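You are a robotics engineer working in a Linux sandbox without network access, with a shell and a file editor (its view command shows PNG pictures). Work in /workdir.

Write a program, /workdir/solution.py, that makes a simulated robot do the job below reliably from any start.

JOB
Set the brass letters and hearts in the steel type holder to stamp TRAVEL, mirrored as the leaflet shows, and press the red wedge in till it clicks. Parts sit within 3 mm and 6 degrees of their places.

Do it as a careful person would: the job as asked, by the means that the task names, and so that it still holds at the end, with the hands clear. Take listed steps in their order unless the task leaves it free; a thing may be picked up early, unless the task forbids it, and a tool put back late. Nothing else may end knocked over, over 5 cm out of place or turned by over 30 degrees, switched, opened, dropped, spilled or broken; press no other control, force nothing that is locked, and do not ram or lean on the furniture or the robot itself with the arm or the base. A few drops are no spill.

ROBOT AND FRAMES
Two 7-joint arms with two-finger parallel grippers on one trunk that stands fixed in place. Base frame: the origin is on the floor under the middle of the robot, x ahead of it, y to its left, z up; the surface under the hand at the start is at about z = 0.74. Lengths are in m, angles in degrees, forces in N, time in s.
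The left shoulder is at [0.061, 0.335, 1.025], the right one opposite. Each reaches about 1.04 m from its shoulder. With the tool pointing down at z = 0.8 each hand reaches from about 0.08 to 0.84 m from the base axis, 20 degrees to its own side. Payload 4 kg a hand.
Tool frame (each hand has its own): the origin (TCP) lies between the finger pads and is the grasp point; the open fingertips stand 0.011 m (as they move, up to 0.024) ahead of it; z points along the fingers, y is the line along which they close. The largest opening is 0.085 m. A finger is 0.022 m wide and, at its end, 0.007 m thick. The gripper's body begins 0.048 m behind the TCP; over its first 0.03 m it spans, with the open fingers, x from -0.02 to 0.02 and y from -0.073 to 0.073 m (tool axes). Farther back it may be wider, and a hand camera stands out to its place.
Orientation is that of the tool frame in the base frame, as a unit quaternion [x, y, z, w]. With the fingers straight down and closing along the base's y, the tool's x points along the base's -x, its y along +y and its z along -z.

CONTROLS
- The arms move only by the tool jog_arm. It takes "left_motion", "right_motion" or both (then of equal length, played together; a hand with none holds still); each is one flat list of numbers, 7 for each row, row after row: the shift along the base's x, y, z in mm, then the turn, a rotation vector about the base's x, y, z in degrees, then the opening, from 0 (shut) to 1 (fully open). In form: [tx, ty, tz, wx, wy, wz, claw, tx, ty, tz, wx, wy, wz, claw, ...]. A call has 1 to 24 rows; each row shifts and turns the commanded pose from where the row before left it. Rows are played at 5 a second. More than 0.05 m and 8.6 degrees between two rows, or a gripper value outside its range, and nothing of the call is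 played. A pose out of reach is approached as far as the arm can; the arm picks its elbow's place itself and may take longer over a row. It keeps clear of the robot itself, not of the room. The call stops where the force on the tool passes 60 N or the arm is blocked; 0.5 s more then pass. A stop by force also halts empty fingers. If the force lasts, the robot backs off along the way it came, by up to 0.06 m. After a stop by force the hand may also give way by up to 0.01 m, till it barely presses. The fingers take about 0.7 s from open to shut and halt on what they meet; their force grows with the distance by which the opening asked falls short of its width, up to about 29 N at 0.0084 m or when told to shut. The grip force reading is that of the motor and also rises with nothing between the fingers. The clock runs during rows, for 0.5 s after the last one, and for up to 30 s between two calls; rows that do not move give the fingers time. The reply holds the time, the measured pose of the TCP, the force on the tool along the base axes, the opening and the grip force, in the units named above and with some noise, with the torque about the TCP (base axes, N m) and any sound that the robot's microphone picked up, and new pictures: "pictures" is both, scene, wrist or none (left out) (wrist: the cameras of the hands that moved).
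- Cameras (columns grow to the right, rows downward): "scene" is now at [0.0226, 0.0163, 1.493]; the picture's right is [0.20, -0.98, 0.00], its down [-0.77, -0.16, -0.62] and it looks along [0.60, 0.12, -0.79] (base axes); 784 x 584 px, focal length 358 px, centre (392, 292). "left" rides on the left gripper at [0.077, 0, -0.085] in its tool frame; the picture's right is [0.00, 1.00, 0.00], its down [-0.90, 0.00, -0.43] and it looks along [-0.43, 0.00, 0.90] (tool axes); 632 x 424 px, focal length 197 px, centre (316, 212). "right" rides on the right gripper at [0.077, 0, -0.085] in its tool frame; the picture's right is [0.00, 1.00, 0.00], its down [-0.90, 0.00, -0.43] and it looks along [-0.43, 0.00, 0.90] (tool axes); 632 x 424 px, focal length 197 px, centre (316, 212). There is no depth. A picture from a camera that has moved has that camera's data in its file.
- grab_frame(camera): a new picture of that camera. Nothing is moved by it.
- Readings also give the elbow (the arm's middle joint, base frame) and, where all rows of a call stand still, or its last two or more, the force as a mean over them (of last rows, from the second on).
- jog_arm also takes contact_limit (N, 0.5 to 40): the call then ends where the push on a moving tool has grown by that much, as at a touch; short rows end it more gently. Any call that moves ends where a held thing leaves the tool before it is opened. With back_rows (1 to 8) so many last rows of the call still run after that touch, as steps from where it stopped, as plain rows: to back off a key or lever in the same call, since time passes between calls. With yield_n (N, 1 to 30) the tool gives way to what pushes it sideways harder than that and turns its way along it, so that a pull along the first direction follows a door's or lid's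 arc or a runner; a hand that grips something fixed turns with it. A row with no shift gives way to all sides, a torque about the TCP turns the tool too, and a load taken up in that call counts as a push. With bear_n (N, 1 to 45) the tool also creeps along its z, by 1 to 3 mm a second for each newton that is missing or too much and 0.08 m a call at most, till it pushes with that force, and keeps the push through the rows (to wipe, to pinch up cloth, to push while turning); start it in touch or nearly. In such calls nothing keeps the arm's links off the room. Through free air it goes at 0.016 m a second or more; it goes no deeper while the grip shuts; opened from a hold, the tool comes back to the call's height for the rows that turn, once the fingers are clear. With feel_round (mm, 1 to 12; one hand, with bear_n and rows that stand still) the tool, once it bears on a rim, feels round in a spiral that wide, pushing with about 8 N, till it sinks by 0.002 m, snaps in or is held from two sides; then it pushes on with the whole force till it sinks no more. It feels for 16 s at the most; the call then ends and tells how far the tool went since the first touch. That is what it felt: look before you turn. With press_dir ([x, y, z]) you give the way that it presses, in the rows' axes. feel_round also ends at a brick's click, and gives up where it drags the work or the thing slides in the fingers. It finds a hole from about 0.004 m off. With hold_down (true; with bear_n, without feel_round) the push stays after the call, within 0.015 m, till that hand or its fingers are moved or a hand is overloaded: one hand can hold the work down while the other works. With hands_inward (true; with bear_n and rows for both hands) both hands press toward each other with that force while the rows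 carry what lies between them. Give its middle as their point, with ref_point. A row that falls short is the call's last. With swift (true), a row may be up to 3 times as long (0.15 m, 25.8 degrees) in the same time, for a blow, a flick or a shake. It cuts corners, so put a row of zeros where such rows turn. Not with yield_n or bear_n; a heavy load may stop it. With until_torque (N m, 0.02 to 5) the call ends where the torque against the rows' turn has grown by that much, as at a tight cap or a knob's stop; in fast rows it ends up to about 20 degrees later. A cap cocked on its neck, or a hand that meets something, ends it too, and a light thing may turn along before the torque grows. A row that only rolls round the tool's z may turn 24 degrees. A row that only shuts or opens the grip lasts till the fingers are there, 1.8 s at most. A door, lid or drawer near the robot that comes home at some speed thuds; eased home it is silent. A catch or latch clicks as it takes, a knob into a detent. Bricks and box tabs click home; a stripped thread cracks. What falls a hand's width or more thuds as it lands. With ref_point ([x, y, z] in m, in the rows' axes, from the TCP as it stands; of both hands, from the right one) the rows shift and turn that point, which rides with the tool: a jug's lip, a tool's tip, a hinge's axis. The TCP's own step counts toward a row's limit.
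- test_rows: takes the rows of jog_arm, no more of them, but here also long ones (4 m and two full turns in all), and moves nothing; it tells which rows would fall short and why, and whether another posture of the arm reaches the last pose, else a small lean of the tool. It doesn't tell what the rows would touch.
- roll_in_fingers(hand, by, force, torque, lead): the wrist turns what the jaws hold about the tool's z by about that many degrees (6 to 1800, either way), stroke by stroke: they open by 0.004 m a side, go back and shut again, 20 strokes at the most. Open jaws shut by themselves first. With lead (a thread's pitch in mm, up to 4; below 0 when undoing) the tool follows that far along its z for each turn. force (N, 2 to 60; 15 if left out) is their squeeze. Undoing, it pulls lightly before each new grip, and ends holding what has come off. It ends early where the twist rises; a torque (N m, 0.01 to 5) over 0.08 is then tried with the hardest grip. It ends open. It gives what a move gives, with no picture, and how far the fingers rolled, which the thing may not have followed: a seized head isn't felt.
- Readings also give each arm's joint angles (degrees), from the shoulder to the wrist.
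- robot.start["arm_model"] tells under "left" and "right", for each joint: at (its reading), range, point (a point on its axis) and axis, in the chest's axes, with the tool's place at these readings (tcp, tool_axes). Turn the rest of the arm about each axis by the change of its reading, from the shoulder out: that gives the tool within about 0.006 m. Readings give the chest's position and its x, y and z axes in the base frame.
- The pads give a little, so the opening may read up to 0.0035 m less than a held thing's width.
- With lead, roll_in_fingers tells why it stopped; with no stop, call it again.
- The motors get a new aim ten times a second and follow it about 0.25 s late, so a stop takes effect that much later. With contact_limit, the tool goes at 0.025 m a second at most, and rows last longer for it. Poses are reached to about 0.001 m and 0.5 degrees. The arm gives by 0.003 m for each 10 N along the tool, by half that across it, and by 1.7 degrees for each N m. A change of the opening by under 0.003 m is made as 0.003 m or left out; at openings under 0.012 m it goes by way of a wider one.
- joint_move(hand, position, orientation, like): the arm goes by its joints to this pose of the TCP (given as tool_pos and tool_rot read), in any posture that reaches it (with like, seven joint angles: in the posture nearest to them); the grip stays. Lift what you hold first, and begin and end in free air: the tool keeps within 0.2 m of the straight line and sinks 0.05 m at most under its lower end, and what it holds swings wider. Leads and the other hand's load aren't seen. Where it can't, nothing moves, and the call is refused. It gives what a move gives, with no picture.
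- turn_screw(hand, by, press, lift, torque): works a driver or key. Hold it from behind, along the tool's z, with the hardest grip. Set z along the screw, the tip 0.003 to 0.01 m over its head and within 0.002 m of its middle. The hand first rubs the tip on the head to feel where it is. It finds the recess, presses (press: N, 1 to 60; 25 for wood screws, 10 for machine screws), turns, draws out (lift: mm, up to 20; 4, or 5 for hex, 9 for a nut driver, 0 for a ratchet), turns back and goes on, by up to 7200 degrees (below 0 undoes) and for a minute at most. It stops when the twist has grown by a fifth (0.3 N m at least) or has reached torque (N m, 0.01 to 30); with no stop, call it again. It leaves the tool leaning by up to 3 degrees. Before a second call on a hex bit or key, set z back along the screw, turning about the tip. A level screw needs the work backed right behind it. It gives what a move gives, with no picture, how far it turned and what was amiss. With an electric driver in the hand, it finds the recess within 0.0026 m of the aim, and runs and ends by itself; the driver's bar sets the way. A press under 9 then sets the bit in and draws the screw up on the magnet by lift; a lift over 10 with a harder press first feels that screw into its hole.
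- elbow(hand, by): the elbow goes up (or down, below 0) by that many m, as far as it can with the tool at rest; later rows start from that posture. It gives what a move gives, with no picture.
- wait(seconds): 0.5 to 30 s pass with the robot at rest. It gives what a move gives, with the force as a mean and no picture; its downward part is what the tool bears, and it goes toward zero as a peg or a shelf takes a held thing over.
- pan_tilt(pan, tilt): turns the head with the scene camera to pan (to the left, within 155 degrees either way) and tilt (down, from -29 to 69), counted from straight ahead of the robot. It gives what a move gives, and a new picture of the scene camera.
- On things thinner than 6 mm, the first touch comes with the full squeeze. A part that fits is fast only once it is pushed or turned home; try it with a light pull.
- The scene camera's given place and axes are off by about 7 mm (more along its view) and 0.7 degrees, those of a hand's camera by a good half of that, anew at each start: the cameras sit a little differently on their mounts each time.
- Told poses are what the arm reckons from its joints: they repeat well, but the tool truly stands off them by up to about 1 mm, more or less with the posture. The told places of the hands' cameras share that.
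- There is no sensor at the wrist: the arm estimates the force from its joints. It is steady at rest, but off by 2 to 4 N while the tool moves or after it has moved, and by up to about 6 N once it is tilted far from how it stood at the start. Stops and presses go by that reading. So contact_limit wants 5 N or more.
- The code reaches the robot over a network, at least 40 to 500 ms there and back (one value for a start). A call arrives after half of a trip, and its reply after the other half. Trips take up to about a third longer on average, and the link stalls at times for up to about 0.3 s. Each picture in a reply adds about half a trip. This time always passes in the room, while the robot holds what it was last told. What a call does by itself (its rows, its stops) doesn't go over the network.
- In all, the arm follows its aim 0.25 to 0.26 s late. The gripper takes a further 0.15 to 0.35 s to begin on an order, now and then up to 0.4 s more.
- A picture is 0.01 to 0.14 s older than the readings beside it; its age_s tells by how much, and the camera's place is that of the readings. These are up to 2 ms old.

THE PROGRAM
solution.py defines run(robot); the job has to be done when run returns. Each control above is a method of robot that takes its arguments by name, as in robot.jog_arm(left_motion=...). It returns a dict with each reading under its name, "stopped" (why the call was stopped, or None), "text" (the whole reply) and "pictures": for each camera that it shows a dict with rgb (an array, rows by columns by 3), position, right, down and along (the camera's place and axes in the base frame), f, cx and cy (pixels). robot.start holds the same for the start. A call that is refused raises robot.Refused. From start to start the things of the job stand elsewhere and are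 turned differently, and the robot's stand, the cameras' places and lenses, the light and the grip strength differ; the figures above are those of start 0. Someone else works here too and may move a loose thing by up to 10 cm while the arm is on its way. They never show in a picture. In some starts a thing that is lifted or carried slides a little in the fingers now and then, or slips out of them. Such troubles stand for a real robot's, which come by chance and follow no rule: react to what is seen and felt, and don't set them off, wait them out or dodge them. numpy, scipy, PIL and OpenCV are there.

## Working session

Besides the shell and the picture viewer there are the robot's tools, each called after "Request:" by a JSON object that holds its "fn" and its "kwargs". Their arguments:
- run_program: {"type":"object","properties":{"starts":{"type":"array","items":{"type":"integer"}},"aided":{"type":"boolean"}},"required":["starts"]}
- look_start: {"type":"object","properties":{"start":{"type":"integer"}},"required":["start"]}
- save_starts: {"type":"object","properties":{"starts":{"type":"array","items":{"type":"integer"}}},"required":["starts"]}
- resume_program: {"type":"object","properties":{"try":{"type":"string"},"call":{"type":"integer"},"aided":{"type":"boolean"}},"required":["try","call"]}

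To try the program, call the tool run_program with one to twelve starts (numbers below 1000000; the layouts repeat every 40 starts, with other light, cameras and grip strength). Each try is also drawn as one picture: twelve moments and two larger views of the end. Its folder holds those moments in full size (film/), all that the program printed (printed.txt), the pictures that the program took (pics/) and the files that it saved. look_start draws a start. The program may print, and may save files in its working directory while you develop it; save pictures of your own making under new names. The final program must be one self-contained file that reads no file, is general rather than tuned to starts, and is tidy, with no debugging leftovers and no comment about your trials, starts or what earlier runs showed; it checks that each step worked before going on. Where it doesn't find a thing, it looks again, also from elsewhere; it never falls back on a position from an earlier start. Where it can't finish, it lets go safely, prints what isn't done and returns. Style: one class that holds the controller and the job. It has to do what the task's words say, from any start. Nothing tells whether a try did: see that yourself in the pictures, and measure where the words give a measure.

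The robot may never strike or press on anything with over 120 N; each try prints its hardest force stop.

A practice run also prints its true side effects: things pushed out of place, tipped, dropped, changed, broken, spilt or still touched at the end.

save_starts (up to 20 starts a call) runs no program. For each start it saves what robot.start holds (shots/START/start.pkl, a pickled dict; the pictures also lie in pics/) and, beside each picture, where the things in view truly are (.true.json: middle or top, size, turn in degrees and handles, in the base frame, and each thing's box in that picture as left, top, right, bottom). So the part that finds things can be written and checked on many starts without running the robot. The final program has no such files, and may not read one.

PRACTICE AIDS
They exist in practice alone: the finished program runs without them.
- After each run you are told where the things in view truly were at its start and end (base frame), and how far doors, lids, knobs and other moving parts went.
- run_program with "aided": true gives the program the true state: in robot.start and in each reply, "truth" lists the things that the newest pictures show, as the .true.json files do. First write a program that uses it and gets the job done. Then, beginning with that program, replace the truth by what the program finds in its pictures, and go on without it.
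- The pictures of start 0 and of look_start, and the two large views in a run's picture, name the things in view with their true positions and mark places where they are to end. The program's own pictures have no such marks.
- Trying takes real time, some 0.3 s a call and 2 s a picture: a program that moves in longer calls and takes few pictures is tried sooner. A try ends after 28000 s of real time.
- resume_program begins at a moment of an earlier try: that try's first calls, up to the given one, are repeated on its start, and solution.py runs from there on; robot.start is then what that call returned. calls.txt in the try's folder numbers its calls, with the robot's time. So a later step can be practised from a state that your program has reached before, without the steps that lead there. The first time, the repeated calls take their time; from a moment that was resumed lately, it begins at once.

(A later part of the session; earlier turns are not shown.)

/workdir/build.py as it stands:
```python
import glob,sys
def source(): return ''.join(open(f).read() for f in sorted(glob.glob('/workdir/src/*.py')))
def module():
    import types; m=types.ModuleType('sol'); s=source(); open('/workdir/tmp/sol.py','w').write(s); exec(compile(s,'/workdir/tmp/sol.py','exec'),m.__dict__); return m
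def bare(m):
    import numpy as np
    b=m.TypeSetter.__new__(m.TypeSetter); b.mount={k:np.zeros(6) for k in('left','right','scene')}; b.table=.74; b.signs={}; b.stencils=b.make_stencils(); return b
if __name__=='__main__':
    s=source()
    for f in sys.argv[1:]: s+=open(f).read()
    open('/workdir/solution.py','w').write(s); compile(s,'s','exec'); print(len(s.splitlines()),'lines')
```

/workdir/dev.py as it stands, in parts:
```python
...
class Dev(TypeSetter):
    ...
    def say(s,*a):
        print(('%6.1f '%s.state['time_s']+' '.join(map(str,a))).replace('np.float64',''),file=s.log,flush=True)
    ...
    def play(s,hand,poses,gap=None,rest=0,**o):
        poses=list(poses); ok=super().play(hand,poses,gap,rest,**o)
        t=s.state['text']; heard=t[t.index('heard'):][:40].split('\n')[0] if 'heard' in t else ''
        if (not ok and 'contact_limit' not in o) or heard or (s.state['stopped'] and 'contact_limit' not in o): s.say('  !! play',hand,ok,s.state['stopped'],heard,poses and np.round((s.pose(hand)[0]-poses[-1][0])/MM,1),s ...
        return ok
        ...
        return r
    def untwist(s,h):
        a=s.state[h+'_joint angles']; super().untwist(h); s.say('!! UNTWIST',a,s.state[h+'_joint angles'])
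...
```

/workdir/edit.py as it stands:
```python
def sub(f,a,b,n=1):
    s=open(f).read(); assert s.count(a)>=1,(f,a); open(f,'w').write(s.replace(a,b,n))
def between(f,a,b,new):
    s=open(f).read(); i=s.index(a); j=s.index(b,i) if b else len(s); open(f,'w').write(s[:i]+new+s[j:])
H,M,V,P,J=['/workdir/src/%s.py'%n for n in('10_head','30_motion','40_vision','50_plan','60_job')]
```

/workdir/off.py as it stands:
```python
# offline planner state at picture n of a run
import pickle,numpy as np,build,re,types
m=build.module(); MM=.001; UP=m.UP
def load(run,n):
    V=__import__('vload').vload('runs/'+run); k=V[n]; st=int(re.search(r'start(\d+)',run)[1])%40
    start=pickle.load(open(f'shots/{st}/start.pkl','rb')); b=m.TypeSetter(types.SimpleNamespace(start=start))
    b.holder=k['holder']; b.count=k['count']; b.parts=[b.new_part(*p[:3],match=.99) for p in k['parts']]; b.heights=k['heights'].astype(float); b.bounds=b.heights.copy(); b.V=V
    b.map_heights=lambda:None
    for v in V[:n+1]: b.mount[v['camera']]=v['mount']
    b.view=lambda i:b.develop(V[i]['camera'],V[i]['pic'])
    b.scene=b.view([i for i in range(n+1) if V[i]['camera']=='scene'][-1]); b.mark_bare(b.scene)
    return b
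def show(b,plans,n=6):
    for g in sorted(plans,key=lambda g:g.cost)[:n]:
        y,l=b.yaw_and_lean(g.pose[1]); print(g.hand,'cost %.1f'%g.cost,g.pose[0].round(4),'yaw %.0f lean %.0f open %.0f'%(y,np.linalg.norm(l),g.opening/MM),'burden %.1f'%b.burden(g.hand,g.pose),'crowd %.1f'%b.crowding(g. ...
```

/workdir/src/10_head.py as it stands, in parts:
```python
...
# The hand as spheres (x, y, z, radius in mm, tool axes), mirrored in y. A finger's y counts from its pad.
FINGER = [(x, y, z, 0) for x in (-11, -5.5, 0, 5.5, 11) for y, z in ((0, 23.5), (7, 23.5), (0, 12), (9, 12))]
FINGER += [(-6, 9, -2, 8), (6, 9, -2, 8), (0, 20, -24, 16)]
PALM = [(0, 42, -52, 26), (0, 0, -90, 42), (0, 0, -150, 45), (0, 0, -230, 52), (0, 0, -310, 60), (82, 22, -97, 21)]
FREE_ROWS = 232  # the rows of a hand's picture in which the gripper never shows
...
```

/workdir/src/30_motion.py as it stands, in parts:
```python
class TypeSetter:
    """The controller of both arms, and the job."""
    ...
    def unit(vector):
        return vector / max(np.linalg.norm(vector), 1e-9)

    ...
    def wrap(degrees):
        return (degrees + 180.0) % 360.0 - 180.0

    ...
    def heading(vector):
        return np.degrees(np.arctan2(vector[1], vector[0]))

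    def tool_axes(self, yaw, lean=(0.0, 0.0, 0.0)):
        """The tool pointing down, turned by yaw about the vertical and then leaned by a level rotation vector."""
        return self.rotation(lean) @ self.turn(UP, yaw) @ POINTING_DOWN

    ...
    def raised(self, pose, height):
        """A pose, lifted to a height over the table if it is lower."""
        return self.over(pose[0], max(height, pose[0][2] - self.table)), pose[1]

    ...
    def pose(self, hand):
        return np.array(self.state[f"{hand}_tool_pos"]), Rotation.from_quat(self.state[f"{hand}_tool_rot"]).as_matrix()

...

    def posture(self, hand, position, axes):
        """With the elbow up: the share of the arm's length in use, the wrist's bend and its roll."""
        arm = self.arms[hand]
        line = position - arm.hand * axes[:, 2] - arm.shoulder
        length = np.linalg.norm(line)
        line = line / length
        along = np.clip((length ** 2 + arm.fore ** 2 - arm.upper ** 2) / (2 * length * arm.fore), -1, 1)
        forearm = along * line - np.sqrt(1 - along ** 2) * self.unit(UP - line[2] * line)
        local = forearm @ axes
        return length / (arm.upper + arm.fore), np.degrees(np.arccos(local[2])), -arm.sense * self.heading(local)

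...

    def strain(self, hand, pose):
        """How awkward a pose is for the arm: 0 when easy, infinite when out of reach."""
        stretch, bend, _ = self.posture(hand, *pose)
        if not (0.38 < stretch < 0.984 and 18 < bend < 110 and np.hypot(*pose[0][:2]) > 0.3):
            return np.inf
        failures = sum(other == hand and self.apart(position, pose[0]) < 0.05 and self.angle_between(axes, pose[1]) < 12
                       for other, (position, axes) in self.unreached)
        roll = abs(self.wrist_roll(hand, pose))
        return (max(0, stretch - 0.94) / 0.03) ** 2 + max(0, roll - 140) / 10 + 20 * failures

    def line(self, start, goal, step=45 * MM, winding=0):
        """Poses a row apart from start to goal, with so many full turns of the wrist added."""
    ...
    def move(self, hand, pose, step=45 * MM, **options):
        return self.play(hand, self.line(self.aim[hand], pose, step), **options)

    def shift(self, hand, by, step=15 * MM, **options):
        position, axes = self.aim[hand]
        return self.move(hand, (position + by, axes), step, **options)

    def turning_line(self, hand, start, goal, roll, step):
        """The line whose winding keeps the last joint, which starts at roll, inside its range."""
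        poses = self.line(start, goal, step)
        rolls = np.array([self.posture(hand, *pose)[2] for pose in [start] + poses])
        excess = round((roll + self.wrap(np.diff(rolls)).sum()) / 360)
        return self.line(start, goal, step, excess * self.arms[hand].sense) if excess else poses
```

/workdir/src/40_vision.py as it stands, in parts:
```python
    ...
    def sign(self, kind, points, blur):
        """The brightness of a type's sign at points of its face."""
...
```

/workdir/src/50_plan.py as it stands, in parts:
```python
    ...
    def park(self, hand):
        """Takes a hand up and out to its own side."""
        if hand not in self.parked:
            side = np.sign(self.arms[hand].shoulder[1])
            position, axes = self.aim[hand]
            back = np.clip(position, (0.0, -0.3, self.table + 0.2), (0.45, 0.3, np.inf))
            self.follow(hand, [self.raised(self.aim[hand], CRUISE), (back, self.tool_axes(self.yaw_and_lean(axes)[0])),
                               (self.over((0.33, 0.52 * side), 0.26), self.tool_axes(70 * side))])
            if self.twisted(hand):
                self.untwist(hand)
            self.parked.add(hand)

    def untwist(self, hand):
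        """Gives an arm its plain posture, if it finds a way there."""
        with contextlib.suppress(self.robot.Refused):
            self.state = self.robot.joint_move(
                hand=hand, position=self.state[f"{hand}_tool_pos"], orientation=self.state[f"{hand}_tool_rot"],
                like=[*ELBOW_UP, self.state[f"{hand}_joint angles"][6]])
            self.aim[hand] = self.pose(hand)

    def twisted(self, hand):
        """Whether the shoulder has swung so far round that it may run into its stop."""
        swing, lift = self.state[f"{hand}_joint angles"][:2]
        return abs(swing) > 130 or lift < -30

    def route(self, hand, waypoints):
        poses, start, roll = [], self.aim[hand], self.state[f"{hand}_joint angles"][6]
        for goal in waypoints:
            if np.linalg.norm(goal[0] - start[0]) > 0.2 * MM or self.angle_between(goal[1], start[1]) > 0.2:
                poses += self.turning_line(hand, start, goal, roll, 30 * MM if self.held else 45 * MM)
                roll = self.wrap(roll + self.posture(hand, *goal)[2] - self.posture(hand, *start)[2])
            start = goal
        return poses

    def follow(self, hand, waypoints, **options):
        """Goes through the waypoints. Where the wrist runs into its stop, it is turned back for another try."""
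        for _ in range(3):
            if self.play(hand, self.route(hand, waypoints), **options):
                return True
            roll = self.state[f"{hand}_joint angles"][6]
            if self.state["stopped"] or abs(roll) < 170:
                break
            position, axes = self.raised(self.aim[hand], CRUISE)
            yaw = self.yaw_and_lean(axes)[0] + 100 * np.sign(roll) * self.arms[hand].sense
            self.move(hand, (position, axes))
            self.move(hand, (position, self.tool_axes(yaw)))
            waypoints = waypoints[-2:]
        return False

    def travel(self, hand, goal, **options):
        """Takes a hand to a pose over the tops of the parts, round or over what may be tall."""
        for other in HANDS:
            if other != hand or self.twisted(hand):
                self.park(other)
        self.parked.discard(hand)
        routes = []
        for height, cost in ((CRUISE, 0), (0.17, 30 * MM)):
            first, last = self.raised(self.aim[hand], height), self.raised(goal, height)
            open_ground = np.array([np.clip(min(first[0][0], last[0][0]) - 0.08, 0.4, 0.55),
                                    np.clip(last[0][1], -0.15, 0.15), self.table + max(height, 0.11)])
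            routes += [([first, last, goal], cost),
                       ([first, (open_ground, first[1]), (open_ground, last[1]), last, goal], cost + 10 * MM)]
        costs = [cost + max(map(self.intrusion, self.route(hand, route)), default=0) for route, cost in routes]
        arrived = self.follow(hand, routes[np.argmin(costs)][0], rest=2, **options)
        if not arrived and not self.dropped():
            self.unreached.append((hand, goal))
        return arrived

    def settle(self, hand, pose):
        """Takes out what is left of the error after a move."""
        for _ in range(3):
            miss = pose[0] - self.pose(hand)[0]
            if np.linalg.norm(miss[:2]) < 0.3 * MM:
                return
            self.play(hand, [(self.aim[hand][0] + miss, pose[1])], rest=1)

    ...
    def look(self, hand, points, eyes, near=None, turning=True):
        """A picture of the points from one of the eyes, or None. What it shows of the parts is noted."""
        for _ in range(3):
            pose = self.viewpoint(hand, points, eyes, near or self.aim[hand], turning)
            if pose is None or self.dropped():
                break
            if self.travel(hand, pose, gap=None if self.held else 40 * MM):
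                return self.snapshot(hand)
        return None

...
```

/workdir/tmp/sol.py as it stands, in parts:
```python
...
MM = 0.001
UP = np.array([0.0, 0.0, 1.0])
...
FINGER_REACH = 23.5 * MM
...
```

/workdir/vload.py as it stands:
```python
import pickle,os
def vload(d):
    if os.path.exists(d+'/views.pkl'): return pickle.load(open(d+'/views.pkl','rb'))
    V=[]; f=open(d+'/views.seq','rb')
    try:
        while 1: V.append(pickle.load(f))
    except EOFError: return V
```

Request:
{"fn": "resume_program", "kwargs": {"try": "027_start108", "call": 144}}

```text
start 108: the program ran to its end; ended at 291 s after 5 calls; force stops 0; side effects: none; picture: runs/028_start108/film.png
truly, at the start (base frame, m): brass heart middle [0.698, -0.025, 0.752], turned -147.0 degrees; letter l type middle [0.643, 0.137, 0.752], turned -98.0 degrees; letter e type middle [0.448, 0.199, 0.752], turned -87.0 degrees; letter v type middle [0.675, 0.272, 0.752], turned -107.0 degrees; letter a type middle [0.452, 0.153, 0.752], turned 41.0 degrees; letter r type middle [0.64, 0.069, 0.752], turned 101.0 degrees; letter t type middle [0.585, -0.161, 0.752], turned 4.0 degrees; brass heart middle [0.728, 0.065, 0.752], turned 169.0 degrees; locking wedge middle [0.573, 0.362, 0.748], turned -56.0 degrees; corner post middle [0.55, -0.28, 0.798], turned -90.0 degrees; letter k type middle [0.555, -0.04, 0.752], turned -88.0 degrees; corner post middle [0.61, -0.28, 0.798], turned -90.0 degrees; corner post middle [0.55, -0.34, 0.798], turned -90.0 degrees; corner post middle [0.61, -0.34, 0.798], turned -90.0 degrees; letter f type middle [0.655, 0.03, 0.752], turned -93.0 degrees; star panel middle [0.725, -0.258, 0.789], turned -90.0 degrees
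truly, at the end (base frame, m): brass heart middle [0.698, -0.025, 0.752], turned -147.0 degrees; letter l type middle [0.505, 0.157, 0.752], turned 179.0 degrees; letter e type middle [0.448, 0.199, 0.752], turned -87.0 degrees; letter v type middle [0.675, 0.272, 0.752], turned -107.0 degrees; letter a type middle [0.452, 0.153, 0.752], turned 41.0 degrees; letter r type middle [0.715, 0.09, 0.752], turned 100.0 degrees; letter t type middle [0.585, -0.161, 0.752], turned 4.0 degrees; brass heart middle [0.56, 0.201, 0.76], turned -91.0 degrees; locking wedge middle [0.573, 0.362, 0.748], turned -56.0 degrees; brass candle cup middle [0.355, 0.596, 0.752], turned 180.0 degrees; brass candle cup middle [0.415, 0.632, 0.752], turned 180.0 degrees; brass candle cup middle [0.355, 0.668, 0.752], turned 180.0 degrees; heart figure middle [0.52, 0.6, 0.769], turned -90.0 degrees; brass candle cup middle [0.415, 0.704, 0.752], turned 180.0 degrees; five figure middle [0.52, 0.668, 0.776], turned -90.0 degrees; brass candle cup middle [0.355, 0.74, 0.752], turned 180.0 degrees
0834, 1.0488] | None | time_s: 284.9 left_tool_pos: [0.332, 0.5193, 0.9994] left_tool_rot: [-0.574, 0.819, 0.001, -0.001] left_contact_force: [-0.5, -0.1, 0.4] left_wrist_torque: [-0.08, -0.13, 0.06] left_finger_gap: 0.0395 left_grasp_force: 0.1 left_joint angles: [20.4, 57.8, 120.6, 110.3, -48.1, 102.6, -146.2] left_elbow: [0.402, 0.2187, 1.2448] rig
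elbow [32.0, 30.5, 98.7, 110.4, -30.9, 76.8, -174.2] [0.2531, 0.2251, 1.384] [19.7, 43.9, -68.7, 65.6, 39.9, 90.7, -168.6] [0.334, -0.2422, 1.332] [0.3321, 0.5193, 0.9995] [0.3949, 0.0836, 1.0489] | None | time_s: 286.9 left_tool_pos: [0.3321, 0.5193, 0.9995] left_tool_rot: [-0.574, 0.819, 0.001, 0.0] left_contact_force: [-0.3, -0.1, -1.2] left_wrist_torque: [0.12, -0.09, 0.09] left_finger_gap: 0.0395 left_grasp_force: 0.1 left_joint angles: [32.0, 30.5, 98.7, 110.4, -30.9, 76.8, -174.2] left_elbow: [0.2531, 0.2251, 1.384] left ha
elbow [32.0, 30.6, 98.7, 110.4, -31.0, 76.8, -174.1] [0.2532, 0.224, 1.3842] [19.7, 43.9, -68.7, 65.6, 39.9, 90.7, -168.6] [0.334, -0.2422, 1.332] [0.3321, 0.5193, 0.9994] [0.395, 0.0836, 1.0489] | None | time_s: 287.7 left_tool_pos: [0.3321, 0.5193, 0.9994] left_tool_rot: [-0.574, 0.819, 0.001, -0.001] left_contact_force: [-0.4, -0.1, -1.2] left_wrist_torque: [0.13, -0.12, 0.09] left_finger_gap: 0.0395 left_grasp_force: 0.0 left_joint angles: [32.0, 30.6, 98.7, 110.4, -31.0, 76.8, -174.1] left_elbow: [0.2532, 0.224, 1.3842] left
jog [32.0, 30.6, 98.7, 110.4, -31.0, 76.9, -174.1] [0.2532, 0.224, 1.3842] [18.6, 24.9, -57.1, 62.7, 20.3, 99.0, -159.2] [0.2259, -0.2829, 1.409] [0.3321, 0.5193, 0.9994] [0.335, 0.023, 1.1695] | None | time_s: 289.5 left_tool_pos: [0.3321, 0.5193, 0.9994] left_tool_rot: [-0.574, 0.819, 0.001, -0.001] left_contact_force: [-0.4, -0.1, -1.2] left_wrist_torque: [0.08, -0.08, 0.08] left_finger_gap: 0.0395 left_grasp_force: 0.1 left_joint angles: [32.0, 30.6, 98.7, 110.4, -31.0, 76.9, -174.1] left_elbow: [0.2532, 0.224, 1.3842] righ
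elbow r [32.0, 30.6, 98.7, 110.4, -31.0, 76.8, -174.1] [0.2532, 0.224, 1.3842] [32.2, 19.4, -29.6, 62.9, 8.0, 97.0, -149.6] [0.1789, -0.2621, 1.423] [0.3321, 0.5193, 0.9994] [0.3352, 0.0235, 1.1689] | None | time_s: 291.3 left_tool_pos: [0.3321, 0.5193, 0.9994] left_tool_rot: [-0.574, 0.819, 0.001, -0.001] left_contact_force: [-0.4, 0.0, -1.3] left_wrist_torque: [0.07, -0.11, 0.08] left_finger_gap: 0.0395 left_grasp_force: 0.1 left_joint angles: [32.0, 30.6, 98.7, 110.4, -31.0, 76.8, -174.1] left_elbow: [0.2532, 0.224, 1.3842] right
```

```bash
cd /workdir; cat > solution.py <<'E'
import numpy as np
from PIL import Image
def run(robot):
    s=robot.start
    print(s['text'][:900].replace('\n',' '))
    r=robot.grab_frame(camera='left')
    print(robot.wait(seconds=1)['left_contact_force'])
E
python - <<'E'
import off,numpy as np
b=off.load('027_start108',26)
t=[t for t in b.V[26]['truth'] if 'letter l' in t['name']][0]; print(t)
print([(p.kind,p.centre.round(3)) for p in b.parts if np.linalg.norm(p.centre-t['centre'])<.1], b.holder[0])
E
```

```text
{'name': 'letter l type', 'centre': [0.505, 0.157, 0.752], 'size': [0.017, 0.022, 0.023], 'yaw': 179.0, 'tilt': 180, 'foot_top_z': [0.74, 0.763]}
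[('L', array([0.506, 0.157, 0.752])), ('A', array([0.452, 0.153, 0.752])), ('E', array([0.448, 0.199, 0.752])), ('heart', array([0.56 , 0.201, 0.76 ])), (None, array([0.563, 0.181, 0.752]))] [0.56034367 0.13046414 0.74      ]
```

Request:
{"fn": "resume_program", "kwargs": {"try": "027_start108", "call": 103}}

```text
start 108: the program ran to its end; ended at 202 s after 2 calls; force stops 0; side effects: wj chase is still touched; picture: runs/029_start108/film.png
truly, at the start (base frame, m): brass heart middle [0.698, -0.025, 0.752], turned -147.0 degrees; letter l type middle [0.643, 0.137, 0.752], turned -98.0 degrees; letter e type middle [0.448, 0.199, 0.752], turned -87.0 degrees; letter v type middle [0.675, 0.272, 0.752], turned -107.0 degrees; letter a type middle [0.452, 0.153, 0.752], turned 41.0 degrees; letter r type middle [0.64, 0.069, 0.752], turned 101.0 degrees; letter t type middle [0.585, -0.161, 0.752], turned 4.0 degrees; brass heart middle [0.728, 0.065, 0.752], turned 169.0 degrees; locking wedge middle [0.573, 0.362, 0.748], turned -56.0 degrees; corner post middle [0.55, -0.28, 0.798], turned -90.0 degrees; letter k type middle [0.555, -0.04, 0.752], turned -88.0 degrees; corner post middle [0.61, -0.28, 0.798], turned -90.0 degrees; corner post middle [0.55, -0.34, 0.798], turned -90.0 degrees; corner post middle [0.61, -0.34, 0.798], turned -90.0 degrees; letter f type middle [0.655, 0.03, 0.752], turned -93.0 degrees; star panel middle [0.725, -0.258, 0.789], turned -90.0 degrees
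truly, at the end (base frame, m): letter l type middle [0.505, 0.157, 0.752], turned 179.0 degrees; letter e type middle [0.448, 0.199, 0.752], turned -87.0 degrees; letter v type middle [0.675, 0.272, 0.752], turned -107.0 degrees; letter a type middle [0.452, 0.153, 0.752], turned 41.0 degrees; letter r type middle [0.715, 0.09, 0.752], turned 100.0 degrees; letter t type middle [0.585, -0.161, 0.752], turned 4.0 degrees; brass heart middle [0.56, 0.201, 0.76], turned -91.0 degrees; locking wedge middle [0.573, 0.362, 0.748], turned -56.0 degrees; steel type holder middle [0.56, 0.168, 0.749], turned -90.0 degrees; letter p type middle [0.667, 0.21, 0.752], turned -88.0 degrees; letter k type middle [0.555, -0.04, 0.752], turned -88.0 degrees; letter y type middle [0.667, 0.33, 0.752], turned -86.0 degrees; leaflet middle [0.858, 0.13, 0.873], turned -88.0 degrees; corner post middle [0.55, -0.34, 0.798], turned -90.0 degrees; lantern base middle [0.585, -0.51, 0.746], turned -90.0 degrees; corner post middle [0.55, -0.28, 0.798], turned -90.0 degrees
time_s: 200.2 left_tool_pos: [0.5047, 0.143, 0.7749] left_tool_rot: [-0.669, 0.68, 0.21, 0.216] left_contact_force: [-1.0, 2.0, 0.4] left_wrist_torque: [-0.2, -0.23, 0.02] left_finger_gap: 0.0301 left_grasp_force: 0.0 left_joint angles: [70.6, 74.4, 68.0, 80.4, -33.3, 72.5, 83.0] left_elbow: [0.2041, -0.051, 1.132] right_tool_pos: [0.3306, -0.5197, 1.0002] right_tool_rot: [0.574, 0.819, -0.002, 0.0] right_contact_force: [-0.6, 0.7, 0.0] right_wrist_torque: [-0.01, -0.23, 0.07] right_finger_gap: 0.0403 right_grasp_force: 0.1 right_joint angles: [-94.0, 21.6, -77.3, 107.3, 22.7, 69.5, 119.2] right_elbow: [0.039, -0.478, 1.418] left joints allow a turn about the tool's z of: [150.0, -280.0] chest position: [0.0, -0.0001, 1.0247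] chest axes: [[1.0, 0.0, 0.0], [0.0, 1.0, 0.0], [0.0, 0.0, 1.0]] head pan, tilt: [8.9, 52.8] stopped in row 6 (left hand): the force on the tool changed by as much a
[-0.8, 2.3, 0.2]
```

```bash
cd /workdir; python - <<'E'
import numpy as np,cv2,json,glob,build
from PIL import Image
m=build.module()
from vload import vload
V=vload('runs/027_start108'); k=V[19]; print(k['held'] and k['held'][0]); 
out=[]
for i in (18,19):
  k=V[i]; p=k['pic']; pos,ax=k['pose']; cam=np.array([p[n] for n in('right','down','along')]).T
  ys=np.arange(-75,75,.2); zs=np.arange(30,-60,-.2)
  P=np.stack([np.full((len(zs),len(ys)),11.),*np.meshgrid(ys,zs)],-1)*.001
  L=(pos+P@ax.T-np.array(p['position']))@cam; px=(np.array([p['cx'],p['cy']])-.5+p['f']*L[...,:2]/L[...,2:]).astype(np.float32)
  a=cv2.remap(np.clip(p['rgb']*1.6,0,255).astype(np.uint8),px,None,cv2.INTER_CUBIC)
  for z in range(20,-60,-10): cv2.line(a,(0,int((30-z)*5)),(749,int((30-z)*5)),(255,255,0),1); cv2.putText(a,str(z),(2,int((30-z)*5)),0,.4,(255,0,0))
  for y in range(-70,71,10): cv2.line(a,(int((y+75)*5),0),(int((y+75)*5),449),(0,255,255),1); cv2.putText(a,str(y),(int((y+75)*5),10),0,.4,(255,0,0))
  out.append(a)
Image.fromarray(np.vstack(out)).save('tmp/a.png')
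E
```

```text
L
```

View /workdir/tmp/a.png

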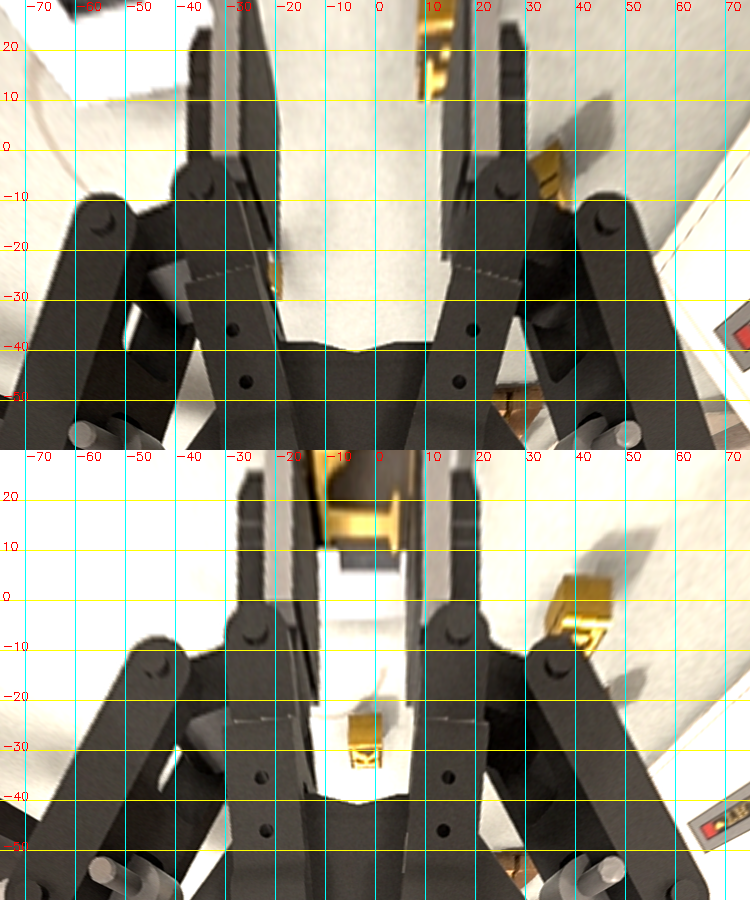

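```bash
cd /workdir; python - <<'E'
import build
s=build.source()+'''

def run(robot):
    b=TypeSetter(robot); h='left'; b.gap[h]=.03; b.heights=np.zeros((161,121))
    b.shift(h,.08*UP)
    b.state=robot.elbow(hand=h,by=.3); print(b.state['left_joint angles'],b.state['left_elbow'])
    A=b.tool_axes(90); out=[]
    b.follow(h,[(np.array([.63,.13,.85]),A)])
    for depth in (2,5,8,11,14,17):
        z=.7582-depth*MM+FINGER_REACH
        b.move(h,(np.array([.625,.13,z]),A),step=.01); b.settle(h,(np.array([.625,.13,z]),A))
        b.move(h,(np.array([.609,.13,z]),A),step=.002,rest=2); p=b.pose(h)[0]; g=b.state['left_finger_gap']
        b.move(h,(np.array([.625,.13,z]),A),step=.004)
        t=[t for t in robot.grab_frame(camera='left')['truth'] if 'holder' in t['name'] and 'steel' in t['name']]
        t=t and t[0]
        print(depth,p.round(4),g,t and (t['centre'],t['yaw'],'thick',round((p[0]-g/2-(t['centre'][0]+.0385*np.cos(np.radians(t['yaw']))+.02875))*1000,1)))
    b.shift(h,.08*UP)
'''
open('solution.py','w').write(s)
E
```

```text
(no output)
```

Request:
{"fn": "resume_program", "kwargs": {"try": "027_start108", "call": 103, "aided": true}}

```text
start 108: the program ran to its end; ended at 253 s after 41 calls; force stops 0; side effects: none; picture: runs/030_start108/film.png
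truly, at the start (base frame, m): brass heart middle [0.698, -0.025, 0.752], turned -147.0 degrees; letter l type middle [0.643, 0.137, 0.752], turned -98.0 degrees; letter e type middle [0.448, 0.199, 0.752], turned -87.0 degrees; letter v type middle [0.675, 0.272, 0.752], turned -107.0 degrees; letter a type middle [0.452, 0.153, 0.752], turned 41.0 degrees; letter r type middle [0.64, 0.069, 0.752], turned 101.0 degrees; letter t type middle [0.585, -0.161, 0.752], turned 4.0 degrees; brass heart middle [0.728, 0.065, 0.752], turned 169.0 degrees; locking wedge middle [0.573, 0.362, 0.748], turned -56.0 degrees; corner post middle [0.55, -0.28, 0.798], turned -90.0 degrees; letter k type middle [0.555, -0.04, 0.752], turned -88.0 degrees; corner post middle [0.61, -0.28, 0.798], turned -90.0 degrees; corner post middle [0.55, -0.34, 0.798], turned -90.0 degrees; corner post middle [0.61, -0.34, 0.798], turned -90.0 degrees; letter f type middle [0.655, 0.03, 0.752], turned -93.0 degrees; star panel middle [0.725, -0.258, 0.789], turned -90.0 degrees
truly, at the end (base frame, m): brass heart middle [0.698, -0.025, 0.752], turned -147.0 degrees; letter l type middle [0.505, 0.157, 0.752], turned 179.0 degrees; letter e type middle [0.448, 0.199, 0.752], turned -87.0 degrees; letter v type middle [0.675, 0.272, 0.752], turned -107.0 degrees; letter a type middle [0.452, 0.153, 0.752], turned 41.0 degrees; letter r type middle [0.715, 0.09, 0.752], turned 100.0 degrees; letter t type middle [0.585, -0.161, 0.752], turned 4.0 degrees; brass heart middle [0.557, 0.201, 0.76], turned -91.0 degrees; locking wedge middle [0.573, 0.362, 0.748], turned -56.0 degrees; steel type holder middle [0.556, 0.168, 0.749], turned -91.0 degrees; letter p type middle [0.667, 0.21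, 0.752], turned -88.0 degrees; letter f type middle [0.655, 0.03, 0.752], turned -93.0 degrees; letter k type middle [0.555, -0.04, 0.752], turned -88.0 degrees; letter y type middle [0.667, 0.33, 0.752], turned -86.0 degrees; leaflet middle [0.858, 0.13, 0.873], turned -88.0 degrees; corner post middle [0.55, -0.34, 0.798], turned -90.0 degrees
[46.2, 49.8, 12.6, 77.5, 19.0, 75.3, 46.3] [0.2871, 0.1011, 1.295]
2 [0.61   0.1302 0.7806] 0.0297 ([0.56, 0.168, 0.749], -90.0, 'thick', np.float64(6.4))
5 [0.6101 0.1296 0.7769] 0.0297 ([0.56, 0.168, 0.749], -90.0, 'thick', np.float64(6.5))
8 [0.6103 0.1301 0.7758] 0.0301 ([0.56, 0.168, 0.749], -90.0, 'thick', np.float64(6.5))
11 [0.6114 0.1302 0.7714] 0.0308 ([0.56, 0.168, 0.749], -90.0, 'thick', np.float64(7.2))
14 [0.6109 0.1299 0.7689] 0.0304 ([0.559, 0.168, 0.749], -90.0, 'thick', np.float64(7.9))
17 [0.6109 0.1307 0.7661] 0.0297 ([0.556, 0.168, 0.749], -91.0, 'thick', np.float64(12.0))
```

```bash
cd /workdir; cp -r src tmp/src_027; cat > tmp/e27.py <<'E'
from edit import *
between(M,'    def posture(self','    def strain(','''    def forearm(self, hand, position, axes):
        """With the elbow up: the share of the arm's length in use, and the forearm's direction in the tool's axes."""
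        arm = self.arms[hand]
        line = position - arm.hand * axes[:, 2] - arm.shoulder
        length = np.linalg.norm(line)
        line = line / length
        along = np.clip((length ** 2 + arm.fore ** 2 - arm.upper ** 2) / (2 * length * arm.fore), -1, 1)
        forearm = along * line - np.sqrt(1 - along ** 2) * self.unit(UP - line[2] * line)
        return length / (arm.upper + arm.fore), forearm @ axes

    def present_forearm(self, hand):
        position, axes = self.pose(hand)
        return self.unit((position - self.state[f"{hand}_elbow"]) @ axes - self.arms[hand].hand * UP)

    def wrist_roll(self, hand, pose):
        """The reading that the last joint would have at a pose with the elbow up, by the shorter way round."""
        turn = self.heading(self.present_forearm(hand)) - self.heading(self.forearm(hand, *pose)[1])
        return self.state[f"{hand}_joint angles"][6] + self.wrap(self.arms[hand].sense * turn)

    def lift_elbow(self, hand):
        """Brings an elbow up that has swung far aside, where it might meet the other arm. Tells whether it had."""
        swung = np.linalg.norm(self.present_forearm(hand) - self.forearm(hand, *self.pose(hand))[1]) > 0.55
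        if swung:
            with contextlib.suppress(self.robot.Refused):
                self.state = self.robot.elbow(hand=hand, by=0.3)
                self.aim[hand] = self.pose(hand)
        return swung

''')
sub(M,'''        stretch, bend, _ = self.posture(hand, *pose)
''','''        stretch, forearm = self.forearm(hand, *pose)
        bend = np.degrees(np.arccos(forearm[2]))
''')
sub(M,'roll = abs(self.wrist_roll(hand, pose))','roll = abs(self.wrap(self.wrist_roll(hand, pose)))')
between(M,'    def turning_line(',None,'''    def turning_line(self, hand, start, goal, roll, step):
        """The line whose winding keeps the last joint, which starts at roll, inside its range."""
        sense, poses = self.arms[hand].sense, self.line(start, goal, step)
        headings = [self.heading(self.forearm(hand, *pose)[1]) for pose in [start] + poses]
        excess = round((roll - sense * self.wrap(np.diff(headings)).sum()) / 360)
        return self.line(start, goal, step, excess * sense) if excess else poses
''')
sub(P,'''        poses, start, roll = [], self.aim[hand], self.state[f"{hand}_joint angles"][6]
''','''        poses, start, roll = [], self.aim[hand], self.wrist_roll(hand, self.aim[hand])
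''')
sub(P,'roll = self.wrap(roll + self.posture(hand, *goal)[2] - self.posture(hand, *start)[2])','roll = self.wrap(self.wrist_roll(hand, goal))')
between(P,'    def follow(','    def travel(','''    def follow(self, hand, waypoints, **options):
        """Goes through the waypoints. It tries again where turning the wrist back or lifting an elbow may help."""
        for _ in range(3):
            if self.play(hand, self.route(hand, waypoints), **options):
                return True
            roll = self.state[f"{hand}_joint angles"][6]
            if self.state["stopped"] or abs(roll) < 170 and not any([self.lift_elbow(other) for other in HANDS]):
                break
            position, axes = self.raised(self.aim[hand], CRUISE)
            self.move(hand, (position, axes))
            if abs(roll) >= 170:
                self.move(hand, (position, self.turn(UP, 100 * np.sign(roll) * self.arms[hand].sense) @ axes))
            waypoints = waypoints[-2:]
        return False

''')
sub(P,'''            if self.twisted(hand):
                self.untwist(hand)
''','''            self.lift_elbow(hand)
            if self.twisted(hand) and self.pose(hand)[0][2] > self.table + 0.15:
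                self.untwist(hand)
''')
sub(P,'like=[*ELBOW_UP, self.state[f"{hand}_joint angles"][6]])','like=[*ELBOW_UP, float(self.wrap(self.wrist_roll(hand, self.pose(hand))))])')
sub(P,'''gap=None if self.held else 40 * MM):
                return''','''gap=None if self.held else 40 * MM):
                self.lift_elbow(hand)
                return''')
sub(H,'''FINGER = [(x, y, z, 0) for x in (-11, -5.5, 0, 5.5, 11) for y, z in ((0, 23.5), (7, 23.5), (0, 12), (9, 12))]
FINGER += [(-6, 9, -2, 8), (6, 9, -2, 8), (0, 20, -24, 16)]
''','''FINGER = [(x, y, z, 0) for x in (-11, -5.5, 0, 5.5, 11) for y, z in ((0, 23.5), (7, 23.5), (0, 12), (8, 13))]
FINGER += [(x, y, z, 0) for x in (-13, 0, 13) for y, z in ((12, 10), (18, 0))]
FINGER += [(-6, 9, -2, 8), (6, 9, -2, 8), (0, 20, -24, 16)]
''')
sub('dev.py',"    def untwist(s,h):",'''    def lift_elbow(s,h):
        a=s.state[h+'_joint angles']; r=super().lift_elbow(h)
        if r: s.say('!! ELBOW',h,np.round(a).astype(int).tolist(),np.round(s.state[h+'_joint angles']).astype(int).tolist())
        return r
    def untwist(s,h):''')
E
python tmp/e27.py; grep -n "posture(" src/*.py; python - <<'E'
import pickle,build,types,numpy as np
m=build.module(); R=[]
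for n in range(40):
    s=pickle.load(open(f'shots/{n}/start.pkl','rb')); b=m.TypeSetter(types.SimpleNamespace(start=s))
    for h in m.HANDS:
        f=b.present_forearm(h); R.append((b.wrap(s[h+'_joint angles'][6]+b.arms[h].sense*b.heading(f)),np.degrees(np.arccos(f[2]))-s[h+'_joint angles'][5],np.linalg.norm(f-b.forearm(h,*b.pose(h))[1]),b.wrist_roll(h,b.pose(h))-s[h+'_joint angles'][6]))
R=np.array(R); print(np.percentile(np.abs(R),(0,50,90,100),axis=0).round(2)); print(b.arms)
E
grep -n "692\.\|69[3-9]\.\|70[0-5]\." runs/027_start126/calls.txt | tr '\n' ';'
```

```text
[[9.100e-01 7.000e-02 1.000e-02 6.200e-01]
 [1.180e+00 3.800e-01 2.900e-01 1.717e+01]
 [1.300e+00 6.500e-01 5.300e-01 2.988e+01]
 [1.410e+00 7.800e-01 7.300e-01 4.083e+01]]
{'left': namespace(shoulder=array([0.05733384, 0.33467712, 1.0249    ]), upper=np.float64(0.4208639922825425), fore=np.float64(0.3143875792711919), hand=np.float64(0.3095001292406838), sense=np.float64(1.0)), 'right': namespace(shoulder=array([ 0.05866592, -0.33512352,  1.0249    ]), upper=np.float64(0.42076933110672404), fore=np.float64(0.3143609867652155), hand=np.float64(0.30950042003202516), sense=np.float64(-1.0))}
389:389 692.4 s jog_arm;390:390 692.5 s grab_frame;391:391 697.0 s jog_arm;392:392 698.0 s jog_arm;393:393 699.1 s jog_arm;394:394 700.1 s jog_arm;395:395 703.0 s jog_arm;396:396 705.0 s jog_arm;
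```

```bash
cd /workdir && ls && wc -l src/*.py
```

```text
an.sh
base.py
base2.py
build.py
crop.py
dev.py
devdrop.py
devshift.py
edit.py
ex1.py
ex2.py
lg.sh
lst.py
m3.sh
mkglyph.py
mont.py
off.py
pics
runs
seqs.py
shots
solution.py
src
start0
sv.py
t10.py
t11.py
t12.py
t13.py
t14.py
t15.py
t16.py
t17.py
t18.py
t19.py
t2.py
t20.py
t21.py
t22.py
t23.py
t3.py
t4.py
t5.py
t6.py
t7.py
t8.py
t9.py
tmp
tpl1.py
truth.py
vis.py
vload.py
   59 src/10_head.py
   34 src/20_types.py
  196 src/30_motion.py
  436 src/40_vision.py
  634 src/50_plan.py
  223 src/60_job.py
 1582 total
```

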